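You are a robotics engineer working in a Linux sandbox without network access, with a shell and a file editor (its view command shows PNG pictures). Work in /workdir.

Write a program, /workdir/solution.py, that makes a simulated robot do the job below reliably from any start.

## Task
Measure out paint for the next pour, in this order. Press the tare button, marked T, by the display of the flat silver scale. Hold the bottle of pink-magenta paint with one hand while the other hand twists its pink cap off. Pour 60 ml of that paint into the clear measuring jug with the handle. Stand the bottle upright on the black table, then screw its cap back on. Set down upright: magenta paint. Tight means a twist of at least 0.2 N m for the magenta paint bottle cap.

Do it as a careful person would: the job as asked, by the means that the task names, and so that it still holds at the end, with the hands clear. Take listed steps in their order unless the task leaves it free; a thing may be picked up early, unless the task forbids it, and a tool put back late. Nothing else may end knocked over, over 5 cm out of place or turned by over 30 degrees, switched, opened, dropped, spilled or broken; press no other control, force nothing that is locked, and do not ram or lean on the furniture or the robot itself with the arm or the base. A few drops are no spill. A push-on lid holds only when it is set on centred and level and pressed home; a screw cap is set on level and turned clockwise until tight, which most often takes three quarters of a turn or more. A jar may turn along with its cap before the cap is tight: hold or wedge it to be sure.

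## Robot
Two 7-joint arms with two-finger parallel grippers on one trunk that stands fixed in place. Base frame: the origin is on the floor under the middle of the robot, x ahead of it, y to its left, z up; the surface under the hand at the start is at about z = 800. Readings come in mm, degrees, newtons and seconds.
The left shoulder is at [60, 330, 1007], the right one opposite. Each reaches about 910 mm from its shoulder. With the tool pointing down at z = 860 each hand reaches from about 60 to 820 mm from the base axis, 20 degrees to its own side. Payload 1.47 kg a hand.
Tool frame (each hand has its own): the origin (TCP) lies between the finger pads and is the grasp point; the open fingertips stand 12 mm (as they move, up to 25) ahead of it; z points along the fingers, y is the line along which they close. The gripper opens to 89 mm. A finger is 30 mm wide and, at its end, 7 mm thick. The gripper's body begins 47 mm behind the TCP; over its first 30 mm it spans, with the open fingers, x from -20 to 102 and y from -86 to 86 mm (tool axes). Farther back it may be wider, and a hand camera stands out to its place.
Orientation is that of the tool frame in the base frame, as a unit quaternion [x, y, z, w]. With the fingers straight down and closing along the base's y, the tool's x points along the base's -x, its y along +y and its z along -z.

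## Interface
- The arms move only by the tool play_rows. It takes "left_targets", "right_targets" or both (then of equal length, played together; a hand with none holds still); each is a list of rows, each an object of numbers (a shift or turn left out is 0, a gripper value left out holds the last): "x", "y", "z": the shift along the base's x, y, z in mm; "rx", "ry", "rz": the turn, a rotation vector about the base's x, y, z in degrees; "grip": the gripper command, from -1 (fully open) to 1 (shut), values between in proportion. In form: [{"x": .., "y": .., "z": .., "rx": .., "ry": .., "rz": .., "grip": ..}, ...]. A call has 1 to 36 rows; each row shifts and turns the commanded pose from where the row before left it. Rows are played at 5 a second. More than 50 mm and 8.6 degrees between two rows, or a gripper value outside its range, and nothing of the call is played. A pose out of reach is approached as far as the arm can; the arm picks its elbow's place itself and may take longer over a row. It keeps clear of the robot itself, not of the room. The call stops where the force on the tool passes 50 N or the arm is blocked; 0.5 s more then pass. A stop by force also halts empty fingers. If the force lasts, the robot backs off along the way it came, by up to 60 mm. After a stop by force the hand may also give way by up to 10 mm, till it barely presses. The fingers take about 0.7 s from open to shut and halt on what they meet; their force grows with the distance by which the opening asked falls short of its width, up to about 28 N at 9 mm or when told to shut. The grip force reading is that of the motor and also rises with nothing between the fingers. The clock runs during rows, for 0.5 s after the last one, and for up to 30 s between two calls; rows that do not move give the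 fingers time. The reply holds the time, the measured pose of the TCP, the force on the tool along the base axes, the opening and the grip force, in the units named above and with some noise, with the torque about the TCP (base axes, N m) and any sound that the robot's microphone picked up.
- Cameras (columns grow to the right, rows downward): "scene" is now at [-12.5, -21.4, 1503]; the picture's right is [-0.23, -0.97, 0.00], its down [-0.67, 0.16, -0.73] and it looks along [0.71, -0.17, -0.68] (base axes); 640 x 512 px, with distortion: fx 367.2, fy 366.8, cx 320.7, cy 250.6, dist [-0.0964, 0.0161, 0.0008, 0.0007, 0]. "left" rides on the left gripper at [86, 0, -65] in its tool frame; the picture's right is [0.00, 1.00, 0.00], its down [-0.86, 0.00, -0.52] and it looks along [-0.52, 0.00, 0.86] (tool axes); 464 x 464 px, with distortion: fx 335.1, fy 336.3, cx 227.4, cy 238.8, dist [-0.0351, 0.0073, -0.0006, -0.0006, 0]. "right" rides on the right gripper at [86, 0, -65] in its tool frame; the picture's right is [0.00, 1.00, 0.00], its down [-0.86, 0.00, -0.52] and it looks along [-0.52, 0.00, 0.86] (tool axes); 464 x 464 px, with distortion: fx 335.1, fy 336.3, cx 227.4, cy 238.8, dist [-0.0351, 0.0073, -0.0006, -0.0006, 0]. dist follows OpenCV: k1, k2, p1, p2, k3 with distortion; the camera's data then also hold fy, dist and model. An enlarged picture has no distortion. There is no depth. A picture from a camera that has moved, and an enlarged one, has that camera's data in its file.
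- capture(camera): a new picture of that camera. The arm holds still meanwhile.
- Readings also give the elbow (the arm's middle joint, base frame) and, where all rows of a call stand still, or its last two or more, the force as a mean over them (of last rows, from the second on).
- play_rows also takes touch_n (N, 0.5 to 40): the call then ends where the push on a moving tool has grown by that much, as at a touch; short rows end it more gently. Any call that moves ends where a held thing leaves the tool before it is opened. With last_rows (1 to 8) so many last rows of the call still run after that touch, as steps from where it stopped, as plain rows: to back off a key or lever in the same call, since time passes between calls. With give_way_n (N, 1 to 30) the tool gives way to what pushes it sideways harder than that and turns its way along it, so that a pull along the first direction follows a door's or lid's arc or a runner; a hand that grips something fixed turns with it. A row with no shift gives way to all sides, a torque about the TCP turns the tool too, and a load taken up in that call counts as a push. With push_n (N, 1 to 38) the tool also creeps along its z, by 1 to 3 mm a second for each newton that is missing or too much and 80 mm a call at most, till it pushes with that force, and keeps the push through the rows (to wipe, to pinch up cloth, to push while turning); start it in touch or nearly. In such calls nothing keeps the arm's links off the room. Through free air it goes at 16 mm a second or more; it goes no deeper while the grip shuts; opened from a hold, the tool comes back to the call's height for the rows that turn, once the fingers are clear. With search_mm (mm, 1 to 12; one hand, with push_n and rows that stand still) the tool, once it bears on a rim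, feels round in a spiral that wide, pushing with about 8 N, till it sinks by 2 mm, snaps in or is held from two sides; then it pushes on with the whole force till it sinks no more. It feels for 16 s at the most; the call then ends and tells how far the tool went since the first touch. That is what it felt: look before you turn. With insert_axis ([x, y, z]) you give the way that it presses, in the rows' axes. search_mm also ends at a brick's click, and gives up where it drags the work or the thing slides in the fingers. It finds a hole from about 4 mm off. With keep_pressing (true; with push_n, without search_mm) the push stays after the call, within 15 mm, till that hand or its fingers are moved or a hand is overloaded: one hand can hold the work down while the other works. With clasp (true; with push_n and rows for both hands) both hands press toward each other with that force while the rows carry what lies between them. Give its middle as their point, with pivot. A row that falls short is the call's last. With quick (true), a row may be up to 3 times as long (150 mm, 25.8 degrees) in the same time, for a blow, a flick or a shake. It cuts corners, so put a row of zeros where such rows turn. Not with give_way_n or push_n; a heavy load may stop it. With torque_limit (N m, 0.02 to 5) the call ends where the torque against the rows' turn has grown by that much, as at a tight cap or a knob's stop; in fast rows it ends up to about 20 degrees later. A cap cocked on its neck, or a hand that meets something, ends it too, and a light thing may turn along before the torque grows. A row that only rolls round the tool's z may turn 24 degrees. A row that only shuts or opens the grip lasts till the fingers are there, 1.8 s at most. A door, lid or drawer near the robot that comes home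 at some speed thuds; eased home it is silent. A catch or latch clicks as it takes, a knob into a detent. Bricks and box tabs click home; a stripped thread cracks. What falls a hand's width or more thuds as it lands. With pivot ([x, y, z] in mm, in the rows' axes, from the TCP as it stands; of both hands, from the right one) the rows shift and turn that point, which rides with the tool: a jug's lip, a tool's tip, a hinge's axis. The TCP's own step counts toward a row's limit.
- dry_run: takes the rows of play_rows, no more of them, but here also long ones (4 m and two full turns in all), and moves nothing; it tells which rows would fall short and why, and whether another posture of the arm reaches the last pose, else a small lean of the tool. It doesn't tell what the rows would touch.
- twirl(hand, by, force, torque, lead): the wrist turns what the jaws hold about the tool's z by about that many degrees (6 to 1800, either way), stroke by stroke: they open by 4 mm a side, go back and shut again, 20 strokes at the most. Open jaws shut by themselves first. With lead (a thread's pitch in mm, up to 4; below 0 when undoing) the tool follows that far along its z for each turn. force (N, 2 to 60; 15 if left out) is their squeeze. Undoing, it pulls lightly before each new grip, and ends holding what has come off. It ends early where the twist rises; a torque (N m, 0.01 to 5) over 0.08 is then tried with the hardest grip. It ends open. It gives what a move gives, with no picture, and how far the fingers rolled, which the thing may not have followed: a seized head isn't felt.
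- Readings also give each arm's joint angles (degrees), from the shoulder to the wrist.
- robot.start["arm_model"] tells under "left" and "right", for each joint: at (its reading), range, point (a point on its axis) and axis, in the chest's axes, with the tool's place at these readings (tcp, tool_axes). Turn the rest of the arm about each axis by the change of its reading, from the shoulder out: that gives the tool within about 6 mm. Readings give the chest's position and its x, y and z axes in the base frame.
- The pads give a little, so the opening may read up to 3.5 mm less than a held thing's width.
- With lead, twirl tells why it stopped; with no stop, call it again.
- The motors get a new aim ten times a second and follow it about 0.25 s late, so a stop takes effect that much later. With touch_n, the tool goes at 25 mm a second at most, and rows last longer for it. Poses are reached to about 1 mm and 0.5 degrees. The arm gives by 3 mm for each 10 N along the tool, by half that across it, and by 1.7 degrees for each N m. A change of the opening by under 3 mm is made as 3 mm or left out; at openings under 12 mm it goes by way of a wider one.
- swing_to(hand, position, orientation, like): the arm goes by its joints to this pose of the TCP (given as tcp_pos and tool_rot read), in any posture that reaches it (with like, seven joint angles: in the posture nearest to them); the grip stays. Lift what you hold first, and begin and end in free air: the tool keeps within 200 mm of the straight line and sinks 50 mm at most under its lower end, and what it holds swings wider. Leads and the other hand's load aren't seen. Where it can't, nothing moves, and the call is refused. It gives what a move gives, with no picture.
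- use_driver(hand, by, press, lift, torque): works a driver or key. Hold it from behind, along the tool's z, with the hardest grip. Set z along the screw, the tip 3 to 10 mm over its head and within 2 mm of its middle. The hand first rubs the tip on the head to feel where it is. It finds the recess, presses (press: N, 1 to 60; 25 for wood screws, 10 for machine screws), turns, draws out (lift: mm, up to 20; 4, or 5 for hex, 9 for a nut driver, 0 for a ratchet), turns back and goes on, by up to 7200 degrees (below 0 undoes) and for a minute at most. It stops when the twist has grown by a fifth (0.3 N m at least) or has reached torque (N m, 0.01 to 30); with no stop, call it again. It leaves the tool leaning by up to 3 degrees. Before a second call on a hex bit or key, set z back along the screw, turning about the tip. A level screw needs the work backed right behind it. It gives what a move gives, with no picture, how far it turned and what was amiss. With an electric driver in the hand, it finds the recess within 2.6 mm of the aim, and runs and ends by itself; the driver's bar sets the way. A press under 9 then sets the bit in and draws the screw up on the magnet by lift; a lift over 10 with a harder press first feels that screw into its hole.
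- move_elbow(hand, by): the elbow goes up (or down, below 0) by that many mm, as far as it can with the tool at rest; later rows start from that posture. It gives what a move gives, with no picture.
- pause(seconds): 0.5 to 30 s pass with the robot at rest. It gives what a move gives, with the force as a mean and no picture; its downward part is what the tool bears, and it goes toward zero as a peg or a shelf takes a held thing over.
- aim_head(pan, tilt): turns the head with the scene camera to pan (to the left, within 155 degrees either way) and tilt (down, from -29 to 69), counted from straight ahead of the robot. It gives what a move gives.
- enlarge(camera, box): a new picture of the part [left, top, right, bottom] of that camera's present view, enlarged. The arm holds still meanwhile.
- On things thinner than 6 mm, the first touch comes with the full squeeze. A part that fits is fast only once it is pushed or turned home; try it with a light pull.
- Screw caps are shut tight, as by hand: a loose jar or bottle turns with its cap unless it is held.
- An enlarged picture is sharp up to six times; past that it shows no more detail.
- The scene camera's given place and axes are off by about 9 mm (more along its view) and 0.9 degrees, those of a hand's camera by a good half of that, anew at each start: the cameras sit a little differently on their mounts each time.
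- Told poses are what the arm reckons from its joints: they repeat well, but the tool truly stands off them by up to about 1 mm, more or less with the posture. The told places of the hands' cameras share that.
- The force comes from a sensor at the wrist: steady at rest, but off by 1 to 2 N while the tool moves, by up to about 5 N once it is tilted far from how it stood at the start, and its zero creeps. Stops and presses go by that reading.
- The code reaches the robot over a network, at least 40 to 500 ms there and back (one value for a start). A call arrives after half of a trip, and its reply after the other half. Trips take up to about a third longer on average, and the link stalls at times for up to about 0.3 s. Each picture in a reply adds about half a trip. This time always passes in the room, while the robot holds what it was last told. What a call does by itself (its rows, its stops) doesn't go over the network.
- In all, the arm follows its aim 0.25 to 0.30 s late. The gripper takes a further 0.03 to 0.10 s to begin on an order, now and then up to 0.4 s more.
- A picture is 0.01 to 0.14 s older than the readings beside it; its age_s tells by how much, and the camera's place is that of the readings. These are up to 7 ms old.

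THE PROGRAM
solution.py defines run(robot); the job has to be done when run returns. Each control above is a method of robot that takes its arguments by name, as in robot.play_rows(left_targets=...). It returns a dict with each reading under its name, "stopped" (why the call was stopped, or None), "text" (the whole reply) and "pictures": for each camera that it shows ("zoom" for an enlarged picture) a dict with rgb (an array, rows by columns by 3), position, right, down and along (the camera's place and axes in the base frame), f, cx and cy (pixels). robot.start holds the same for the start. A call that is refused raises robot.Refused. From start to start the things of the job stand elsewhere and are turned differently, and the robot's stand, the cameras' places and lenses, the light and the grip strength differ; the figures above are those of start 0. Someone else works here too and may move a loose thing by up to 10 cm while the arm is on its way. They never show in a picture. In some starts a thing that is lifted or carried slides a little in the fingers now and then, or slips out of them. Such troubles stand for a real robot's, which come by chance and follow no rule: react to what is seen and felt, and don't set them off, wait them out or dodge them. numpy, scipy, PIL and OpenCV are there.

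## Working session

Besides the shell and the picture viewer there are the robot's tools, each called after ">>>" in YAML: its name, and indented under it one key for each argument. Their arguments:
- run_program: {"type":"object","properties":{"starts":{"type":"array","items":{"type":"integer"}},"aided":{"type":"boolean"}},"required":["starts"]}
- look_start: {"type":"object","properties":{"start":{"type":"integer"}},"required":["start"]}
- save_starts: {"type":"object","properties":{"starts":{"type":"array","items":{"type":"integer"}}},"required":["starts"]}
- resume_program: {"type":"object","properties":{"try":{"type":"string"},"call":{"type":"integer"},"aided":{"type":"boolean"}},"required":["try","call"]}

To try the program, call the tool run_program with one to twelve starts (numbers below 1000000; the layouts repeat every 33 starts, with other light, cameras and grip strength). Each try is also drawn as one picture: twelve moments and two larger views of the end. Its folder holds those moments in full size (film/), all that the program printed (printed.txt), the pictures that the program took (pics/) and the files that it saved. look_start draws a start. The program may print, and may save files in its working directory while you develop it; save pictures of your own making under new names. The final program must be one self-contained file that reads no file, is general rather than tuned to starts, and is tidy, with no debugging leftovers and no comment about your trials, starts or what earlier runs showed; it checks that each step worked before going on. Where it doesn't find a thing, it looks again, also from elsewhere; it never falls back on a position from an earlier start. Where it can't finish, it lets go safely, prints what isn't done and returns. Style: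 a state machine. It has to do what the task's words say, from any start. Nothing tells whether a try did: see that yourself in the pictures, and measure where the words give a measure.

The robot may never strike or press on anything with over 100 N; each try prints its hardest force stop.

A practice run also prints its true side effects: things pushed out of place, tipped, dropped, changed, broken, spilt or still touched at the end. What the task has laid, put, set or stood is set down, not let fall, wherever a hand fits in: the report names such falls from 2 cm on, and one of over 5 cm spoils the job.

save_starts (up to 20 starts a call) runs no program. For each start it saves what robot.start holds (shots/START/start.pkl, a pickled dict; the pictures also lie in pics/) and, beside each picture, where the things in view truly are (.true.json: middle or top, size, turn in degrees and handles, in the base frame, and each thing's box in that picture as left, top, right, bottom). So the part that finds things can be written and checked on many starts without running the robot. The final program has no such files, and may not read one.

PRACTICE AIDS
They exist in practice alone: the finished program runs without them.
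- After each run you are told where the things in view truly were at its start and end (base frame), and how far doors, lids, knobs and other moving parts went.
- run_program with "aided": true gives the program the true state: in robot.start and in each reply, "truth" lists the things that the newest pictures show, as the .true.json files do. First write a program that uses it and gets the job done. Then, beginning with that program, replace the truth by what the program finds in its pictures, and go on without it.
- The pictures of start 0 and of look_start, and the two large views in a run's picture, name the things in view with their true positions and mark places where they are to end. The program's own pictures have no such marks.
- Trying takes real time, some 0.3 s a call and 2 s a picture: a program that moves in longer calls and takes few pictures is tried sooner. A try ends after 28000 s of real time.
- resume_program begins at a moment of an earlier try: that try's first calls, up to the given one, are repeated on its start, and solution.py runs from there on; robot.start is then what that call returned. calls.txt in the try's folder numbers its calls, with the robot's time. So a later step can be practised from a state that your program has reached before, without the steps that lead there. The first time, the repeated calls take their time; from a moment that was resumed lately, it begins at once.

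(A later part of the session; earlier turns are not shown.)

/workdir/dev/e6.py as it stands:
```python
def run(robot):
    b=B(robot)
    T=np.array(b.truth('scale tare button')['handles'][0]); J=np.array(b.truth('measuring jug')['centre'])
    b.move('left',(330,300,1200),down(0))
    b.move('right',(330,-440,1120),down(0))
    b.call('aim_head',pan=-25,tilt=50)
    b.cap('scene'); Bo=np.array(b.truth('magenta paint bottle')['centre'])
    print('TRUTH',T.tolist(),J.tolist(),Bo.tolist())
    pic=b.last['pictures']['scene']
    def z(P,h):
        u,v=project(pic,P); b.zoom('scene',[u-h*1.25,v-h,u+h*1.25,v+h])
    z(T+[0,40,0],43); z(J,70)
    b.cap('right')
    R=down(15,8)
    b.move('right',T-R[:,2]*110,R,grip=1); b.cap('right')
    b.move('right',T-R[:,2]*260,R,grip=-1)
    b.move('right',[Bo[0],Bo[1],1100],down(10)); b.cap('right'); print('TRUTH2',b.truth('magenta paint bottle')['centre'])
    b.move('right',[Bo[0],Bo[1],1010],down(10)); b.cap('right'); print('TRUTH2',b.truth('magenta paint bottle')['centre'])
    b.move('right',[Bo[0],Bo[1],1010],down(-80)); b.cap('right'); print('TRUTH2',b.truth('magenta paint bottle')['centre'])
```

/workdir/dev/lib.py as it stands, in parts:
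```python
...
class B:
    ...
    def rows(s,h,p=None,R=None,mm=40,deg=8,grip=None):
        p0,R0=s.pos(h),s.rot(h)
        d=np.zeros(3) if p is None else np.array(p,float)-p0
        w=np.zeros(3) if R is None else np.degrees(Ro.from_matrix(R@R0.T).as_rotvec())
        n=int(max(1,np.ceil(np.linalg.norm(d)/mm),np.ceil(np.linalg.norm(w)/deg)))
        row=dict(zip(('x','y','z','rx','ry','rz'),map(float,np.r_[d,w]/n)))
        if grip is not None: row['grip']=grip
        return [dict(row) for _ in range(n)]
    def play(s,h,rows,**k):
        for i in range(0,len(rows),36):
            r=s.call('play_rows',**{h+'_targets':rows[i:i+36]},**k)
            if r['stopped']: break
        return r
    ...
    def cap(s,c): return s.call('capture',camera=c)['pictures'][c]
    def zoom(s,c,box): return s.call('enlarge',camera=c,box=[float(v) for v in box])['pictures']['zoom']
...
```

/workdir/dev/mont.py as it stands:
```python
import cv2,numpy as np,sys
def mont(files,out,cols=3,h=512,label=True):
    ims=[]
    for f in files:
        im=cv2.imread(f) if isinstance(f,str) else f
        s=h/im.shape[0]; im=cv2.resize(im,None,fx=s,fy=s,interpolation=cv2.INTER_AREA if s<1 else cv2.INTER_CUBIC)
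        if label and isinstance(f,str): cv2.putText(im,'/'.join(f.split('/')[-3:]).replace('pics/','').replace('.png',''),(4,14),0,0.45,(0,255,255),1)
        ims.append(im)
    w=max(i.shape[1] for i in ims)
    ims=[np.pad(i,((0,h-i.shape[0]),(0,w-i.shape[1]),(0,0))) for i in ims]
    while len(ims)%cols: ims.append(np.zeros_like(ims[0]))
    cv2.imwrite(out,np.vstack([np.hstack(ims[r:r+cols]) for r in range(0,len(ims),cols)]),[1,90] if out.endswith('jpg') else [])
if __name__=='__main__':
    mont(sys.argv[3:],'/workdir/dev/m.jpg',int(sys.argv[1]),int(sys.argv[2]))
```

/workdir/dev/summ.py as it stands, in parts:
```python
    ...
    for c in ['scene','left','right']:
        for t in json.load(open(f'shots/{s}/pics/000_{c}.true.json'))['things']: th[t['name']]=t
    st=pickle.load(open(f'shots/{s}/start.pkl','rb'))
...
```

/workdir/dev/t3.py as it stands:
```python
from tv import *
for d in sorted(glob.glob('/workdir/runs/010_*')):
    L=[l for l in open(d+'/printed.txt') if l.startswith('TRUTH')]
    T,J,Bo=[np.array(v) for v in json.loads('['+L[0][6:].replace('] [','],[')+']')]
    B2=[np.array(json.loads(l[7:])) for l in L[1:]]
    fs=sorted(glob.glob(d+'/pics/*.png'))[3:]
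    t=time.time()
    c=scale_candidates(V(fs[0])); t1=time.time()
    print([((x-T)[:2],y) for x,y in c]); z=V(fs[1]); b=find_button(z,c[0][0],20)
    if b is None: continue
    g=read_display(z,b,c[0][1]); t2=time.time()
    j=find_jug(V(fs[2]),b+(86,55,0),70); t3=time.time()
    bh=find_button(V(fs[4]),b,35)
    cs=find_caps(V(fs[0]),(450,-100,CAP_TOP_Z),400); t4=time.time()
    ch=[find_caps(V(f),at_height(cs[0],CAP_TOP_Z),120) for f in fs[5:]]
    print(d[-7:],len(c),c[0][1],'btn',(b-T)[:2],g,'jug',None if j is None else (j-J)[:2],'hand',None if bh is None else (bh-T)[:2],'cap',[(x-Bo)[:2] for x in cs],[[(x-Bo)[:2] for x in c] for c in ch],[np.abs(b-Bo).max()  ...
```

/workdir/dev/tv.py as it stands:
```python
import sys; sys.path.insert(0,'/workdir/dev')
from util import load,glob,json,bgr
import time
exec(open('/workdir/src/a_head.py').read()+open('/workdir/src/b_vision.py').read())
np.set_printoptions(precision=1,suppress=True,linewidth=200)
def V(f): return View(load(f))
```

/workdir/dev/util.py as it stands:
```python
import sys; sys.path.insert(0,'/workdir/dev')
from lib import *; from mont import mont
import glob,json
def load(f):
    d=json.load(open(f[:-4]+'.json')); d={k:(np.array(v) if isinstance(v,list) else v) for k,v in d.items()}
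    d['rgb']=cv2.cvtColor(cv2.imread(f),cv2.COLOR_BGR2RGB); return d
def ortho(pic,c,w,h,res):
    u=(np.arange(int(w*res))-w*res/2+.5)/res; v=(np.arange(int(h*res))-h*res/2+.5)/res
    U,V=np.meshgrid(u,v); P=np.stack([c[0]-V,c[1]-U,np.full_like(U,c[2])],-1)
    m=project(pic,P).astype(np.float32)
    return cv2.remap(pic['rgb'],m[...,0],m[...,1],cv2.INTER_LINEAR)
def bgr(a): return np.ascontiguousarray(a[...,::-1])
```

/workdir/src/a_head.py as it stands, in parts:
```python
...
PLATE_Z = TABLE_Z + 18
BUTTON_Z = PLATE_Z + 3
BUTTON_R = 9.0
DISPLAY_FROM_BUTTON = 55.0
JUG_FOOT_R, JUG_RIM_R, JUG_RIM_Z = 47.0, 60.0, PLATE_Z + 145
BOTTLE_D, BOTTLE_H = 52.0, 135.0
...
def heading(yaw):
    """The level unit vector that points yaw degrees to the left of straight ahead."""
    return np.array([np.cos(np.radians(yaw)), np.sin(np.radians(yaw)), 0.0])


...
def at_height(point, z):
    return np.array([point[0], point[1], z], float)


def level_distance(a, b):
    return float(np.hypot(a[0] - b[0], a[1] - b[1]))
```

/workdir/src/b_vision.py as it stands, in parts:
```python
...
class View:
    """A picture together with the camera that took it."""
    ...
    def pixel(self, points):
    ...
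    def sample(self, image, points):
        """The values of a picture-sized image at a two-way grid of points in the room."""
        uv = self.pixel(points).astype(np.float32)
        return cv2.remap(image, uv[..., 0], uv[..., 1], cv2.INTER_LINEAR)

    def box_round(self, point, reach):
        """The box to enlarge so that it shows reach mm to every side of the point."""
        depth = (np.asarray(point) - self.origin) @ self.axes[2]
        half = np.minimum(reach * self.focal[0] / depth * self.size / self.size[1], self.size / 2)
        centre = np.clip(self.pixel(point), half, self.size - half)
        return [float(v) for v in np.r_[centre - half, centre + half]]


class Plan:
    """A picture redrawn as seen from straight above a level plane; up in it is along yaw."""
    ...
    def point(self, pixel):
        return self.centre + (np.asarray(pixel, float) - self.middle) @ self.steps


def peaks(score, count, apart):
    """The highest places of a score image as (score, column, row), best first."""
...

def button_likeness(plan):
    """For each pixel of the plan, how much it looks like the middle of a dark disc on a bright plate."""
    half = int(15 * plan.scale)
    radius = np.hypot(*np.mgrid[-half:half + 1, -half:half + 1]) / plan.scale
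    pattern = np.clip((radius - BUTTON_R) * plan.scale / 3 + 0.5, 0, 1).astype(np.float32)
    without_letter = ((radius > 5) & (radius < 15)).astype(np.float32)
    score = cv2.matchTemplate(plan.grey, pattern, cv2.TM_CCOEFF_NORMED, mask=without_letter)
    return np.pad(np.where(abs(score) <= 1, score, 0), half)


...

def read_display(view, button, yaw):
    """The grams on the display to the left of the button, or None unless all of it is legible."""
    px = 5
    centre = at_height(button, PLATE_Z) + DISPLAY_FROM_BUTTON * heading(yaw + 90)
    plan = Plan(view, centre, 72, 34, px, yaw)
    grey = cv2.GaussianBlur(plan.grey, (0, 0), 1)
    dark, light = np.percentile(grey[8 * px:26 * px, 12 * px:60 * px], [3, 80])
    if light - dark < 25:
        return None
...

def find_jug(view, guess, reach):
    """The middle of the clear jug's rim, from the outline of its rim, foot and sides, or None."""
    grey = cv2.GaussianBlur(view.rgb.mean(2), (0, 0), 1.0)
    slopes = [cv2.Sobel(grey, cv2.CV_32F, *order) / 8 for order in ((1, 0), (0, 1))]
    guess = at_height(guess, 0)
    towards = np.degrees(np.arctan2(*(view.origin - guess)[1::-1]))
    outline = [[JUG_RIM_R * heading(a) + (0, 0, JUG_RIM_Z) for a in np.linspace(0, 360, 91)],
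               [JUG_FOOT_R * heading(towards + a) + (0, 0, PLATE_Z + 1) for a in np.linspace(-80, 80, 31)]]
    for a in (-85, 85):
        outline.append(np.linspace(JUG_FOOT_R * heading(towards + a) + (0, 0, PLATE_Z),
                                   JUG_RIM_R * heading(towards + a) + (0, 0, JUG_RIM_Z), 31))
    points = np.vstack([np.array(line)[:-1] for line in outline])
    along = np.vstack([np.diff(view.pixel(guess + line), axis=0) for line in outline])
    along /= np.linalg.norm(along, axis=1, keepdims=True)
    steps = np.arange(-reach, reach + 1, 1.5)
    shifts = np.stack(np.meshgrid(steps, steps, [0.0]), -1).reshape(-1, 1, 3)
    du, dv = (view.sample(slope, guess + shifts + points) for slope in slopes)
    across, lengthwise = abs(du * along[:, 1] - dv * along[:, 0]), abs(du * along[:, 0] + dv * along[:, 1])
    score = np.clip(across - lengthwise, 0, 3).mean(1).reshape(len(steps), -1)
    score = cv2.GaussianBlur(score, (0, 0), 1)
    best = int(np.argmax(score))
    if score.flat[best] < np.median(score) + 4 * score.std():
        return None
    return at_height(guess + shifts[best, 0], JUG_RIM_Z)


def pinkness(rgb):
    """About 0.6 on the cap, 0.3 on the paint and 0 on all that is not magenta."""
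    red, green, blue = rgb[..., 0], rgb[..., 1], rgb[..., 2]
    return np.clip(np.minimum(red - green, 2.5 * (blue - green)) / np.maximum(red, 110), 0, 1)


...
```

```bash
cd /workdir; python3 - <<'E'
s=open('src/b_vision.py').read()
a=s.index('def button_likeness'); b=s.index('def read_display')
s=s[:a]+'''def likeness(plan, pattern, anchor, mask=None):
    """For each pixel of the plan, how well the pattern fits with its anchor (column, row) there."""
    score = cv2.matchTemplate(plan.grey, pattern.astype(np.float32), cv2.TM_CCOEFF_NORMED, mask=mask)
    margins = [(anchor[1], pattern.shape[0] - 1 - anchor[1]), (anchor[0], pattern.shape[1] - 1 - anchor[0])]
    return np.pad(np.where(abs(score) <= 1, score, 0), margins)


def scale_candidates(view):
    """Places (button, yaw) that look like the scale on the dark table, best first."""
    sketch = np.full((250, 190), 0.1, np.float32)
    sketch[10:230, 20:180] = 0.6
    sketch[194:218, 70:130] = 0.9
    sketch[199:213, 80:120] = 0.55
    cv2.circle(sketch, (155, 206), int(BUTTON_R), 0.25, -1)
    sketch = cv2.GaussianBlur(cv2.resize(sketch, None, fx=0.5, fy=0.5, interpolation=cv2.INTER_AREA), (0, 0), 1)
    found = []
    for yaw in range(-30, 31, 5):
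        plan = Plan(view, (500, -200, PLATE_Z), 1300, 900, 0.5, yaw)
        whole = cv2.dilate(likeness(plan, sketch, (77, 103)), np.ones((7, 7), np.uint8))
        front = likeness(plan, sketch[93:112, 24:86], (53, 10))
        found += [(score, plan.point((u, v)), yaw) for score, u, v in peaks(whole + front, 3, 40)]
    distinct = []
    for score, button, yaw in sorted(found, key=lambda item: -item[0]):
        if all(level_distance(button, other) > 40 for other, _ in distinct):
            distinct.append((button, yaw))
    return distinct[:3]


def find_button(view, guess, reach):
    """The middle of the dark round button on the bright plate, or None."""
    px, half = 3, 14
    plan = Plan(view, at_height(guess, BUTTON_Z - 0.5), 2 * (reach + half), 2 * (reach + half), px)
    radius = np.hypot(*np.mgrid[-half * px:half * px + 1, -half * px:half * px + 1]) / px
    without_letter = ((radius > 6) & (radius < half)).astype(np.float32)
    score = likeness(plan, radius > BUTTON_R + 0.5, (half * px, half * px), without_letter)
    best, u, v = peaks(score, 1, 1)[0]
    return at_height(plan.point((u, v)), BUTTON_Z) if best > 0.65 else None


'''+s[b:]
open('src/b_vision.py','w').write(s)
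E
cat > dev/t4.py <<'E'
from tv import *
def ev(f,T):
    v=V(f)
    c=scale_candidates(v); r2=[(i,y,(x-T)[:2].round().tolist()) for i,(x,y) in enumerate(c) if level_distance(x,T)<45]
    print(f[9:24],r2[:1],end=' | ')
for d in sorted(glob.glob('/workdir/runs/010_*')):
    L=[l for l in open(d+'/printed.txt') if l.startswith('TRUTH')]
    T,J,Bo=[np.array(v) for v in json.loads('['+L[0][6:].replace('] [','],[')+']')]
    ev(sorted(glob.glob(d+'/pics/*.png'))[3],T)
print()
for s in range(33):
    f=f'/workdir/shots/{s}/pics/000_scene.png'; d=json.load(open(f[:-4]+'.true.json')); d=d if isinstance(d,list) else d['things']
    t=[x for x in d if x['name']=='scale tare button']
    if t: ev(f,t[0]['centre'])
E
python3 dev/t4.py; python3 dev/t3.py | grep -v '^\[' | sed 's/array//g; s/np.float64//g' | cut -c1-200;  python3 dev/mont.py 3 512 runs/010_start{11,3,14}/pics/007*.png
```

```text
runs/010_start1 [(0, 0, [17.0, -20.0])] | runs/010_start1 [(0, 0, [7.0, -4.0])] | runs/010_start1 [(0, 0, [-15.0, 26.0])] | runs/010_start1 [(0, 0, [-7.0, -18.0])] | runs/010_start2 [(0, 0, [15.0, 2.0])] | runs/010_start2 [(0, 0, [-3.0, 10.0])] | runs/010_start2 [(0, 0, [-3.0, -4.0])] | runs/010_start2 [(0, 0, [1.0, -10.0])] | runs/010_start3 [(0, 0, [3.0, -2.0])] | runs/010_start3 [(0, 0, [-13.0, 6.0])] | runs/010_start6 [(0, 0, [23.0, 0.0])] | runs/010_start8 [(0, 0, [-11.0, 2.0])] | 
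shots/0/pics/00 [(0, 0, [-5.0, -6.0])] | shots/1/pics/00 [(0, 0, [25.0, -16.0])] | shots/2/pics/00 [(0, 0, [11.0, 0.0])] | shots/3/pics/00 [(0, 0, [3.0, -4.0])] | shots/4/pics/00 [(0, 0, [-15.0, 12.0])] | shots/5/pics/00 [(0, 0, [25.0, 6.0])] | shots/6/pics/00 [(0, 0, [19.0, 0.0])] | shots/7/pics/00 [(0, 0, [3.0, 12.0])] | shots/8/pics/00 [(0, 0, [-9.0, 4.0])] | shots/9/pics/00 [(0, 0, [15.0, -10.0])] | shots/10/pics/0 [(0, 0, [7.0, -6.0])] | shots/11/pics/0 [(0, 0, [-17.0, 26.0])] | shots/12/pics/0 [(0, 0, [7.0, -2.0])] | shots/13/pics/0 [(0, 0, [5.0, 4.0])] | shots/14/pics/0 [(0, 0, [-5.0, -22.0])] | shots/15/pics/0 [(0, 0, [-23.0, 6.0])] | shots/16/pics/0 [(0, 0, [11.0, -24.0])] | shots/17/pics/0 [(0, 0, [-1.0, 16.0])] | shots/18/pics/0 [(0, 0, [3.0, -8.0])] | shots/19/pics/0 [(0, 0, [13.0, -2.0])] | shots/20/pics/0 [(0, 0, [-1.0, -10.0])] | shots/21/pics/0 [(0, 0, [11.0, -8.0])] | shots/22/pics/0 [(0, 0, [-11.0, 10.0])] | shots/23/pics/0 [(0, 0, [9.0, -8.0])] | shots/24/pics/0 [(0, 0, [-15.0, -10.0])] | shots/25/pics/0 [(0, 0, [25.0, -12.0])] | shots/26/pics/0 [(0, 0, [1.0, -6.0])] | shots/27/pics/0 [(0, 0, [9.0, -28.0])] | shots/28/pics/0 [(0, 0, [-5.0, 20.0])] | shots/29/pics/0 [(0, 0, [3.0, -14.0])] | shots/30/pics/0 [(0, 0, [5.0, 2.0])] | shots/31/pics/0 [(0, 0, [9.0, -12.0])] | shots/32/pics/0 [(0, 0, [-13.0, 6.0])] | _start1 3 0 btn [ 17.2 -21.8] 160 jug [22.2 -3.3] hand [-3.3 -0.7] cap [([ 2.6, -7.8])] [[([-1.6,  1.3])], [([0.2, 0.5])], [([ 0.7, -0.5])]] [(0.0), (0.0), (0.0)] [0.6 0.  0.4 0.1]
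start10 3 0 btn [ 5.2 -5.5] 160 jug [10.2  5.5] hand [1.3 1. ] cap [([10.1, -2.6])] [[([1.9, 1.4])], [([1.3, 0.4])], [([ 1. , -0.2])]] [(0.0), (0.0), (0.0)] [0.6 0.  0.3 0.1]
start11 3 0 btn [-16.5  28.8] 160 jug [-52.  -26.2] hand [-9.7 -1.3] cap [([-15.5,   8.5])] [[([-6.2, -0.4])], [([-9.6, -0.4])], [([0.2, 8.5])]] [(0.0), (0.0), (0.0)] [0.5 0.  0.3 0.1]
start14 3 0 btn [ -9.2 -19.5] 160 jug [-2.7 -5.5] hand [ 2.  -1.3] cap [([-6.7, -9.7])] [[([ 3.7, -1.3])], [([ 5.9, -0.1])], [([-0.3, -6.5])]] [(0.0), (0.0), (0.0)] [0.5 0.  0.2 0.1]
_start2 3 0 btn [13.5 -1.5] 160 jug [20.  15.5] hand [-0.3  1. ] cap [([15. , 13.5])] [[([1. , 1.5])], [([1.2, 1.6])], [([ 1.8, -1.2])]] [(0.0), (0.0), (0.0)] [0.5 0.  0.2 0.2]
start22 3 0 btn [-7.5 11.2] 160 jug [-7.  22.2] hand [2.3 0.3] cap [([7.8, 5.4])] [[([3.8, 1.4])], [([3.1, 0.2])], [([ 0.2, -3. ])]] [(0.0), (0.0), (0.0)] [0.5 0.  0.3 0.1]
start26 3 0 btn [-4.8 -3.2] 160 jug [-8.8 13.8] hand [ 2.  -1.3] cap [([-10.4,  -4. ])] [[([ 2.5, -1.4])], [([2.7, 0.5])], [([ 0.8, -2.1])]] [(0.0), (0.0), (0.0)] [0.5 0.  0.2 0.1]
start29 3 0 btn [ -0.5 -10.5] 160 jug [-1.5  8. ] hand [ 3.7 -3. ] cap [([-4.9, -8.7])] [[([ 3.2, -2.6])], [([ 5.1, -2.7])], [([-3.4, -5. ])]] [(0.0), (0.0), (0.0)] [0.5 0.  0.2 0.1]
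_start3 3 0 btn [ 1.8 -0.8] 160 jug [ 3.8 14.7] hand [-10.3   1.7] cap [([ 3.5, -1.4])] [[([-8.3,  3.9])], [([-7.9,  3.1])], [([2.9, 8.4])]] [(0.0), (0.0), (0.0)] [0.5 0.  0.2 0.1]
start32 3 0 btn [-14.5   7.8] 160 jug [-17.   23.3] hand [ 6.  -2.3] cap [([-12.8,   2.3])] [[([ 8.4, -2. ])], [([10.1, -2.1])], [([  0.6, -11.8])]] [(0.0), (0.0), (0.0)] [0.5 0.  0.3 0.1]
_start6 3 0 btn [21.8 -1.5] 160 jug [28.3  8. ] hand [-3.  -0.3] cap [([33.3,  1. ])] [[([-2.3, -0.8])], [([1.5, 0.8])], [([ 0.9, -1. ])]] [(0.0), (0.0), (0.0)] [0.5 0.  0.2 0.1]
_start8 3 0 btn [-12.5   4.2] 160 jug [-13.5  15.2] hand [ 6.3 -5. ] cap [([-5.8, -7.7])] [[([ 6.9, -5.3])], [([ 6.7, -4.7])], [([-5.5, -7.5])]] [(0.0), (0.0), (0.0)] [0.5 0.  0.4 0.1]
```

View /workdir/dev/m.jpg

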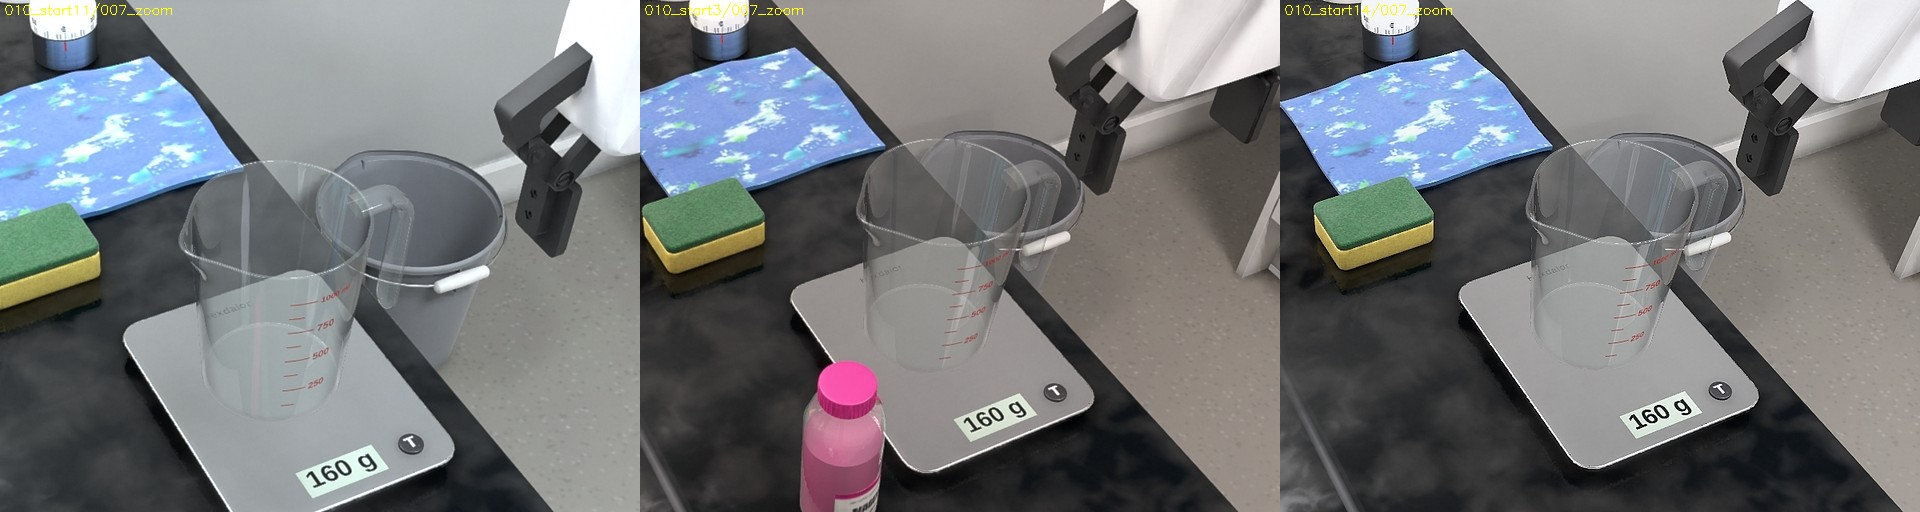

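```bash
cd /workdir; cat > dev/t5.py <<'E'
from tv import *
from mont import mont
ims=[]
for s in (11,3,8,32):
    d=f'/workdir/runs/010_start{s}'
    fs=sorted(glob.glob(d+'/pics/*.png'))[3:]
    c=scale_candidates(V(fs[0])); b=find_button(V(fs[1]),c[0][0],20); v=V(fs[2]); g=at_height(b+(104,55,0),0)
    im=cv2.resize(bgr(v.rgb).astype(np.uint8),None,fx=2,fy=2,interpolation=cv2.INTER_CUBIC)
    for r,z in ((JUG_RIM_R,JUG_RIM_Z),(JUG_FOOT_R,PLATE_Z+1)):
        for a in range(0,360,10):
            u=v.pixel(g+r*heading(a)+(0,0,z))*2+.5; cv2.circle(im,tuple(int(x) for x in u),2,(0,255,0),-1)
    u=(v.pixel(g+(0,0,890))*2).astype(int)
    ims.append(im[u[1]-350:u[1]+350,u[0]-300:u[0]+300])
mont(ims,'/workdir/dev/m.jpg',4,700)
E
python3 dev/t5.py
```

```text
(no output)
```

View /workdir/dev/m.jpg

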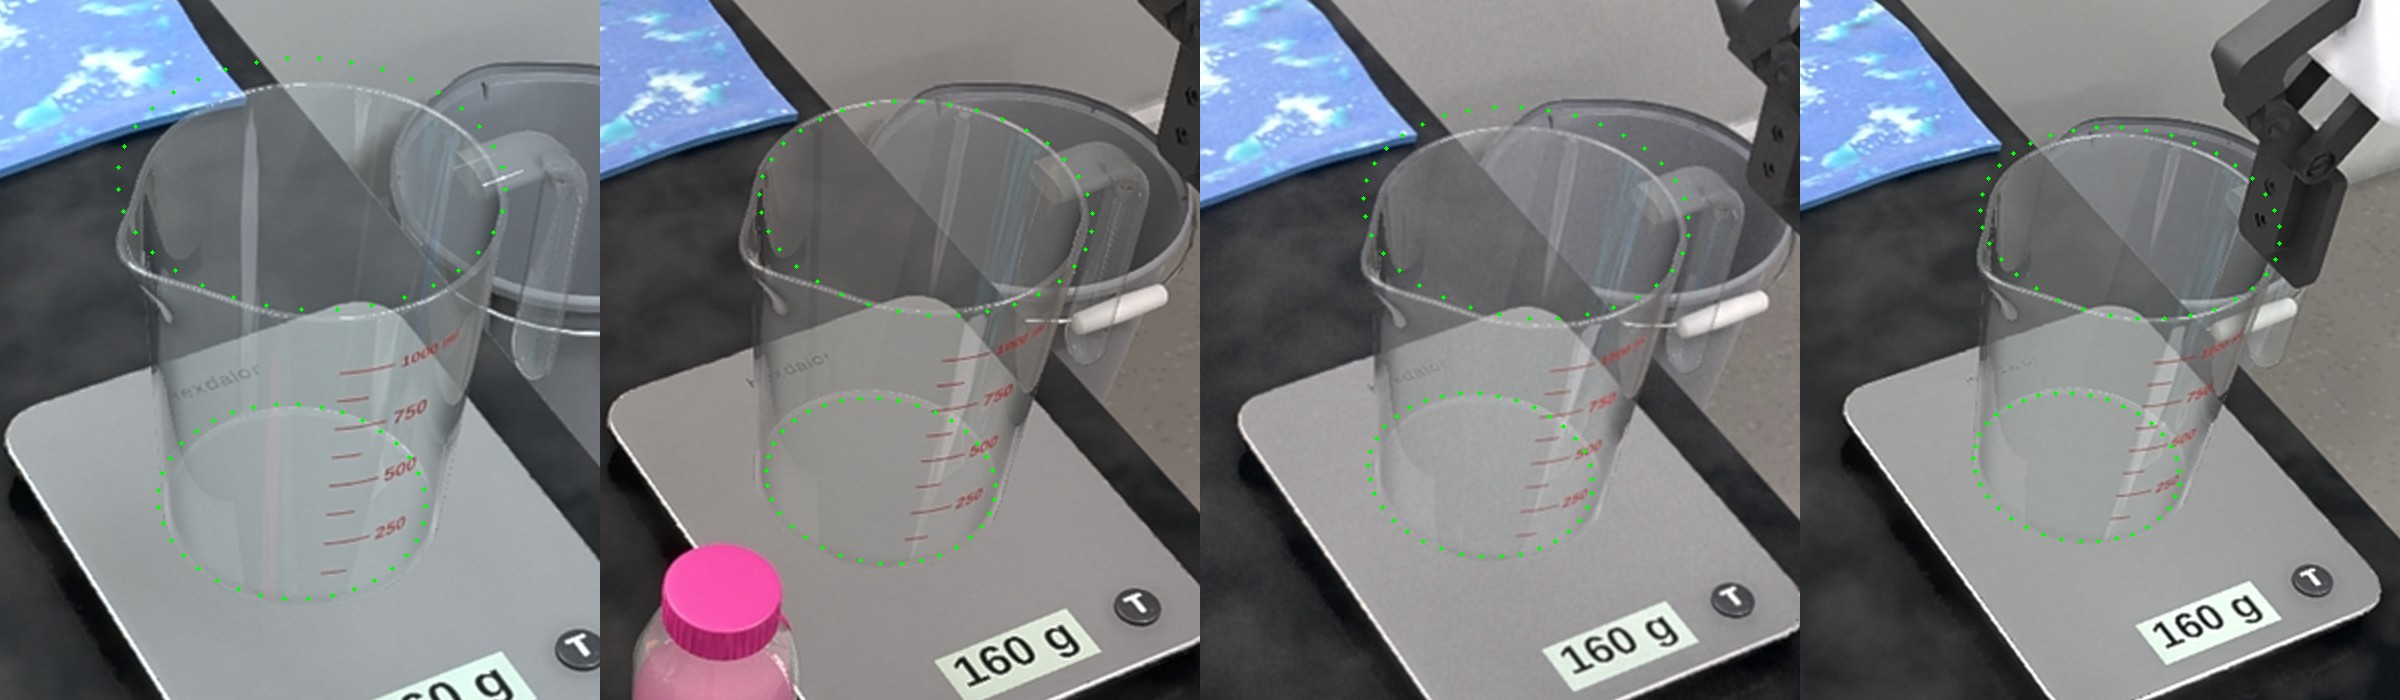

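```bash
cd /workdir; python3 - <<'E'
s=open('src/b_vision.py').read()
a=s.index('def find_jug'); b=s.index('def pinkness')
s=s[:a]+'''def find_jug(view, guess, reach):
    """The middle of the clear jug's rim, from the outline of its rim, foot and sides, or None."""
    grey = cv2.GaussianBlur(view.rgb.mean(2), (0, 0), 1.0)
    slopes = [cv2.Sobel(grey, cv2.CV_32F, *order) / 8 for order in ((1, 0), (0, 1))]
    guess, top = at_height(guess, PLATE_Z + 1), np.array([0, 0, JUG_RIM_Z - PLATE_Z - 1])
    towards = np.degrees(np.arctan2(*(view.origin - guess)[1::-1]))
    outline = [np.array([JUG_RIM_R * heading(a) + top for a in np.linspace(0, 360, 91)]),
               np.array([JUG_FOOT_R * heading(a) for a in np.linspace(0, 360, 46)])]
    for side in (heading(towards - 85), heading(towards + 85)):
        outline.append(np.linspace(JUG_FOOT_R * side, JUG_RIM_R * side + top, 21))
    points = np.vstack([line[:-1] for line in outline])
    along = np.vstack([np.diff(view.pixel(guess + line), axis=0) for line in outline])
    along /= np.linalg.norm(along, axis=1, keepdims=True)
    steps = np.arange(-reach, reach + 1, 2.0)
    feet = guess + np.stack(np.meshgrid(steps, steps, [0.0]), -1).reshape(-1, 1, 3)
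    scores = []
    for size in (0.94, 0.96, 0.98, 1.0, 1.02, 1.04, 1.06):
        du, dv = np.moveaxis(view.sample(np.dstack(slopes), feet + size * points), -1, 0)
        across = abs(du * along[:, 1] - dv * along[:, 0])
        lengthwise = abs(du * along[:, 0] + dv * along[:, 1])
        scores.append(np.clip(across - 2 * lengthwise, 0, 2).mean(1))
    score = np.max(scores, axis=0)
    best = int(np.argmax(score))
    elsewhere = np.linalg.norm(feet[:, 0] - feet[best], axis=1) > 20
    DBG.append((score[best],score[elsewhere].max(),np.median(score),np.argmax(np.array(scores)[:,best])))
    return at_height(feet[best, 0], JUG_RIM_Z) if score[best] > 1.15 * score[elsewhere].max() else None


'''+s[b:]
open('src/b_vision.py','w').write(s)
s=open('src/a_head.py').read().replace('47.0, 60.0','47.5, 58.5'); open('src/a_head.py','w').write(s)
E
cat > dev/t5.py <<'E'
import tv
from tv import *
tv.DBG=DBG=[]
for d in sorted(glob.glob('/workdir/runs/010_*')):
    fs=sorted(glob.glob(d+'/pics/*.png'))[3:]
    c=scale_candidates(V(fs[0])); b=find_button(V(fs[1]),c[0][0],20); v=V(fs[2]); t=time.time()
    j=find_jug(v,b+(86,55,0),64)
    print(d[-7:],None if j is None else (j-b)[:2],np.round(DBG[-1],2).tolist(),round(time.time()-t,2))
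E
python3 dev/t5.py
```

```text
_start1 [104.  59.] [1.17, 0.76, 0.28, 4.0] 0.57
start10 [106.  57.] [1.06, 0.62, 0.26, 5.0] 0.53
start11 [102.  51.] [1.25, 0.83, 0.27, 1.0] 0.5
start14 [108.  55.] [1.3, 0.83, 0.28, 4.0] 0.4
_start2 [106.  59.] [1.27, 0.72, 0.3, 5.0] 0.45
start22 [106.  51.] [1.34, 0.83, 0.32, 3.0] 0.43
start26 [100.  57.] [1.24, 0.77, 0.32, 3.0] 0.44
start29 [102.  57.] [1.08, 0.66, 0.25, 3.0] 0.4
_start3 [104.  57.] [1.29, 0.78, 0.27, 4.0] 0.4
start32 [102.  55.] [1.18, 0.67, 0.27, 2.0] 0.43
_start6 [110.  55.] [1.08, 0.78, 0.25, 5.0] 0.49
_start8 [104.  53.] [1.29, 0.73, 0.3, 1.0] 0.44
```

```bash
cd /workdir; sed -i '/DBG.append/d' src/b_vision.py; sed -n 66,86p runs/008_start0/calls.txt | tr '\n' ';'
cat > dev/e9.py <<'E'
def run(robot):
    b=B(robot); b.last=robot.start
    J=np.array([498,-430,963.]); LIP=np.array([77,15,2.]); yaw=95
    def pose(th):
        R=side(yaw,0,th); h=np.interp(th,[0,30,45,60,70,80,90,120],[155,135,100,72,62,54,45,40])
        return J+[0,0,h]-R@LIP,R
    def go(th,deg=8):
        b.play('right',b.rows('right',*pose(th),mm=40,deg=deg)); print(f"\n go {th} t={b.s['t']}:",end='')
    go(65)
    v=View(b.cap('scene')); c=scale_candidates(v); box=v.box_round(c[0][0]+(0,35,0),75)
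    btn=find_button(View(b.zoom('scene',box)),c[0][0],20)
    def rd():
        p=b.zoom('scene',box); g=read_display(View(p),btn,0); print(f" {b.s['t']-p['age_s']:.1f}:{g}",end=''); return g
    rd()
    go(74); rd()
    go(84)
    t0=b.s['t']
    while b.s['t']<t0+16:
        rd(); time.sleep(0.3 if b.s['t']<t0+6 else 1.0)
    b.cap('right')
    go(87); t0=b.s['t']
    while b.s['t']<t0+2.5:
        rd(); time.sleep(0.2)
    go(72); t0=b.s['t']
    while b.s['t']<t0+6:
        rd(); time.sleep(0.3)
    b.cap('right')
E
cat src/a_head.py src/b_vision.py dev/lib.py dev/e9.py > solution.py
```

```text
66 84.9 s play_rows;67 86.6 s play_rows;68 87.7 s play_rows;69 89.3 s pause;70 89.5 s capture;71 91.7 s play_rows;72 91.9 s capture;73 96.7 s play_rows;74 96.8 s capture;75 98.6 s play_rows;76 98.7 s capture;77 99.0 s capture;78 100.5 s play_rows;79 102.0 s play_rows;80 103.5 s play_rows;81 104.8 s play_rows;82 105.0 s capture;83 105.3 s capture;84 106.3 s play_rows;85 106.5 s enlarge;86 109.2 s pause;
```

>>> resume_program:
  try: "008_start0"
  call: 83
  aided: true

```text
start 0: the program did not end by itself; ended at 8738 s after 15654 calls; force stops 0; side effects: bottle magenta tipped; bottle magenta is still touched; bottle magenta/cap is still touched; picture: runs/013_start0/film.png
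truly, at the start (base frame, mm): scale tare button middle [394.0, -485.0, 819.0], slid to -0.0 (shut 0.0, open 2.0); magenta paint bottle middle [563.0, -130.0, 867.0], turned 144.0 degrees; measuring jug middle [498.0, -445.0, 890.0], turned -90.0 degrees; painting table middle [700.0, 400.0, 400.0], turned -90.0 degrees; aqua stirring stick middle [541.0, 62.0, 853.0], turned -107.0 degrees; magenta paint bottle cap middle [563.0, -130.0, 931.0], turned 144.0 degrees; aqua paint cup middle [545.0, 73.0, 840.0], turned -90.0 degrees; blue stirring stick middle [629.0, 117.0, 856.0], turned -35.0 degrees; blue paint cup middle [612.0, 124.0, 840.0], turned -90.0 degrees; painting spatula middle [581.0, 222.0, 810.0], turned -169.0 degrees; teal stirring stick middle [695.0, 73.0, 853.0], turned -77.0 degrees
truly, at the end (base frame, mm): scale tare button middle [394.0, -485.0, 819.0], slid to -0.0 (shut 0.0, open 2.0); magenta paint bottle middle [418.0, -439.0, 1020.0], turned 97.0 degrees; measuring jug middle [498.0, -444.0, 890.0], turned -90.0 degrees; painting table middle [700.0, 400.0, 400.0], turned -90.0 degrees; magenta paint bottle cap middle [367.0, 196.0, 989.0], turned 101.0 degrees; scale middle [480.0, -430.0, 809.0], turned -90.0 degrees; painting spatula middle [581.0, 222.0, 810.0], turned -169.0 degrees; aqua stirring stick middle [541.0, 62.0, 853.0], turned -107.0 degrees; aqua paint cup middle [545.0, 73.0, 840.0], turned -90.0 degrees; blue paint cup middle [612.0, 124.0, 840.0], turned -90.0 degrees; blue stirring stick middle [629.0, 117.0, 856.0], turned -35.0 degrees; pale blue stirring stick middle [689.0, 167.0, 853.0], turned -66.0 degrees; pale blue paint cup middle [684.0, 177.0, 840.0], turned -90.0 degrees; sponge middle [696.0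, -320.0, 816.0]; teal stirring stick middle [695.0, 73.0, 853.0], turned -77.0 degrees; teal paint cup middle [693.0, 84.0, 840.0], turned -90.0 degrees
truly, parts that move: scale tare button slides from 0 (shut) to 2 (open) mm: -0 at the start, -0 to -0 on the way, -0 at the end
10.5:55 110.5:55 110.5:55 110.5:55 110.5:55 110.5:55 110.5:55 110.5:55 110.5:55 110.5:55 110.5:55 110.5:55 110.4:55 110.5:55 110.5:55 110.5:55 110.5:55 110.4:55 110.5:55 110.5:55 110.5:55 110.5:55 110.5:55 110.4:55 110.5:55 110.4:55 110.5:55 110.5:55 110.5:55 110.5:55 110.5:55 110.5:55 110.5:55 110.5:55 110.5:55 110.5:55 110.5:55 110.4:55 110.5:55 110.4:55 110.5:55 110.5:55 110.5:55 110.5:55 110.5:55 110.5:55 110.5:55 110.5:55 110.5:55 110.5:55 110.5:55 110.5:55 110.5:55 110.5:55 110.5:55 110.5:55 110.5:55 110.5:55 110.5:55 110.5:55 110.5:55 110.5:55 110.5:55 110.5:55 110.5:55 110.4:55 110.5:55 110.5:55 110.5:55 110.5:55 110.5:55 110.5:55 110.5:55 110.5:55 110.5:55 110.5:55 110.5:55 110.5:55 110.5:55 110.5:55 110.5:55 110.5:55 110.5:55 110.4:55 110.5:55 110.5:55 110.5:55 110.4:55 110.5:55 110.5:55 110.5:55 110.5:55 110.5:55 110.5:55 110.4:55 110.5:55 110.5:55 110.5:55 110.5:55 110.5:55 110.5:55 110.5:55 110.5:55 110.5:55 110.5:55 110.5:55 110.5:55 110.5:55 110.5:55 110.5:55 110.4:55 110.5:55 110.5:55 110.5:55 110.4:55 110.5:55 110.5:55 110.4:55 110.5:55 110.4:55 110.5:55 110.5:55 110.5:55 110.5:55 110.5:55 110.5:55 110.4:55 110.5:55 110.5:55 110.5:55 110.4:55 110.5:55 110.5:55 110.5:55 110.5:55 110.5:55 110.5:55 110.5:55 110.5:55 110.5:55 110.5:55 110.5:55 110.4:55 110.5:55 110.4:55 110.4:55 110.5:55 110.5:55 110.5:55 110.4:55 110.5:55 110.5:55 110.5:55 110.5:55 110.5:55 110.5:55 110.5:55 110.5:55 110.5:55 110.5:55 110.5:55 110.5:55 110.5:55 110.4:55 110.5:55 110.5:55 110.5:55 110.5:55 110.5:55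 110.5:55 110.5:55 110.4:55 110.5:55 110.5:55 110.5:55 110.5:55 110.5:55 110.5:55 110.5:55 110.5:55 110.5:55 110.5:55 110.4:55 110.5:55 110.4:55 110.5:55 110.5:55 110.5:55 110.5:55 110.4:55 110.5:55 110.5:55 110.5:55 110.5:55 110.5:55 110.5:55 110.5:55 110.5:55 110.5:55 110.5:55 110.5:55 110.5:55 110.5:55 110.5:55 110.4:55 110.5:55 110.5:55 110.5:55 110.5:55 110.5:55 110.5:55 110.5:55 110.5:55 110.4:55 110.5:55 110.5:55 110.5:55 110.4:55 110.5:55 110.5:55 110.4:55 110.5:55 110.4:55 110.5:55 110.4:55 110.5:55 110.5:55 110.5:55 110.5:55 110.5:55 110.5:55 110.4:55 110.5:55 110.5:55 110.5:55 110.5:55 110.5:55 110.5:55 110.5:55 110.5:55 110.5:55 110.5:55 110.4:55 110.5:55 110.5:55 110.5:55 110.4:55 110.5:55 110.5:55 110.5:55 110.5:55 110.5:55 110.5:55 110.5:55 110.5:55 110.5:55 110.5:55 110.5:55 110.5:55 110.5:55 110.4:55 110.5:55 110.5:55 110.5:55 110.5:55 110.5:55 110.5:55 110.5:55 110.5:55 110.5:55 110.5:55 110.5:55 110.4:55 110.5:55 110.4:55 110.5:55 110.5:55 110.5:55
```

```bash
cd /workdir; head -c 900 runs/013_start0/printed.txt; echo; sed -n 84,125p runs/013_start0/calls.txt | tr '\n' ';'; du -sh runs/013_start0; ls runs/013_start0/pics | wc -l; df -h /workdir | tail -1
```

```text
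 go 65 t=106.7: 106.7:75
 go 74 t=109.1: 109.0:0
 go 84 t=110.5: 110.5:4 110.5:13 110.5:18 110.5:22 110.5:26 110.5:29 110.5:31 110.5:34 110.5:36 110.5:38 110.5:39 110.5:41 110.5:42 110.5:43 110.5:45 110.5:46 110.5:47 110.5:48 110.5:49 110.4:50 110.5:50 110.5:51 110.5:51 110.5:52 110.4:52 110.5:53 110.5:53 110.5:54 110.5:54 110.5:55 110.5:55 110.5:56 110.5:56 110.5:57 110.5:57 110.5:58 110.4:58 110.5:58 110.5:58 110.5:58 110.5:59 110.5:59 110.5:59 110.4:59 110.5:59 110.5:59 110.5:59 110.5:59 110.5:60 110.5:60 110.5:60 110.5:60 110.5:60 110.5:60 110.5:60 110.5:60 110.5:57 110.5:55 110.5:55 110.5:55 110.5:55 110.5:55 110.5:55 110.5:55 110.4:55 110.5:55 110.5:55 110.5:55 110.5:55 110.5:55 110.5:55 110.5:55 110.5:55 110.4:55 110.4:55 110.5:55 110.5:55 110.4:55 110.5:55 110.4:55 110.5:55 110.5:55 110.5:55 110.5:55 110.5:55 110.5:55 110.5:55 110.5:55 110.5:55 110.5:55 110.5:55 110.5:55 110.5:5
84 106.7 s play_rows;85 106.8 s capture;86 107.7 s enlarge;87 107.9 s enlarge;88 109.1 s play_rows;89 109.3 s enlarge;90 110.5 s play_rows;91 110.7 s enlarge;92 111.3 s enlarge;93 111.9 s enlarge;94 112.4 s enlarge;95 113.0 s enlarge;96 113.5 s enlarge;97 114.1 s enlarge;98 114.6 s enlarge;99 115.2 s enlarge;100 115.8 s enlarge;101 116.4 s enlarge;102 116.9 s enlarge;103 117.4 s enlarge;104 118.0 s enlarge;105 118.5 s enlarge;106 119.2 s enlarge;107 119.7 s enlarge;108 120.3 s enlarge;109 120.8 s enlarge;110 121.4 s enlarge;111 121.9 s enlarge;112 122.5 s enlarge;113 123.0 s enlarge;114 123.5 s enlarge;115 124.0 s enlarge;116 124.6 s enlarge;117 125.2 s enlarge;118 125.8 s enlarge;119 126.3 s enlarge;120 126.9 s enlarge;121 127.4 s enlarge;122 128.2 s enlarge;123 128.7 s enlarge;124 129.3 s enlarge;125 129.8 s enlarge;7.3G	runs/013_start0
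31304
/dev/vda        252G  8.9G   73G  11% /
```

```bash
cd /workdir; python3 - <<'E'
import os,glob,re
for f in glob.glob('runs/013_start0/pics/*'):
    n=int(os.path.basename(f).split('_')[0])
    if n>220: os.remove(f)
txt=open('runs/013_start0/printed.txt').read()[:1500]
vals=[int(x) for x in re.findall(r'\d+\.\d:(\d+)',txt.split('go 84 t=110.5:')[1])]
ts=[float(l.split()[1]) for l in open('runs/013_start0/calls.txt').readlines()[90:160]]
print([(round(t-110.5,1),v) for t,v in zip(ts,vals)])
E
ls runs/013_start0/pics | head -12 | tr '\n' ' '; python3 dev/mont.py 3 640 $(ls runs/013_start0/pics/*.png | head -6)
```

```text
[(0.2, 4), (0.8, 13), (1.4, 18), (1.9, 22), (2.5, 26), (3.0, 29), (3.6, 31), (4.1, 34), (4.7, 36), (5.3, 38), (5.9, 39), (6.4, 41), (6.9, 42), (7.5, 43), (8.0, 45), (8.7, 46), (9.2, 47), (9.8, 48), (10.3, 49), (10.9, 50), (11.4, 50), (12.0, 51), (12.5, 51), (13.0, 52), (13.5, 52), (14.1, 53), (14.7, 53), (15.3, 54), (15.8, 54), (16.4, 55), (16.9, 55), (17.7, 56), (18.2, 56), (18.8, 57), (19.3, 57), (19.9, 58), (20.5, 58), (21.0, 58), (21.6, 58), (22.1, 58), (22.6, 59), (23.1, 59), (23.7, 59), (24.2, 59), (24.7, 59), (25.3, 59), (25.9, 59), (26.5, 59), (27.1, 60), (27.6, 60), (28.1, 60), (28.6, 60), (29.2, 60), (29.7, 60), (30.2, 60), (30.8, 60), (31.3, 57), (31.8, 55), (32.4, 55), (32.9, 55), (33.4, 55), (34.0, 55), (34.5, 55), (35.1, 55), (35.6, 55), (36.2, 55), (36.9, 55), (37.4, 55), (37.9, 55), (38.5, 55)]
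102_scene.json 102_scene.png 104_scene.json 104_scene.png 105_zoom.json 105_zoom.png 106_zoom.json 106_zoom.png 108_zoom.json 108_zoom.png 110_zoom.json 110_zoom.png 
```

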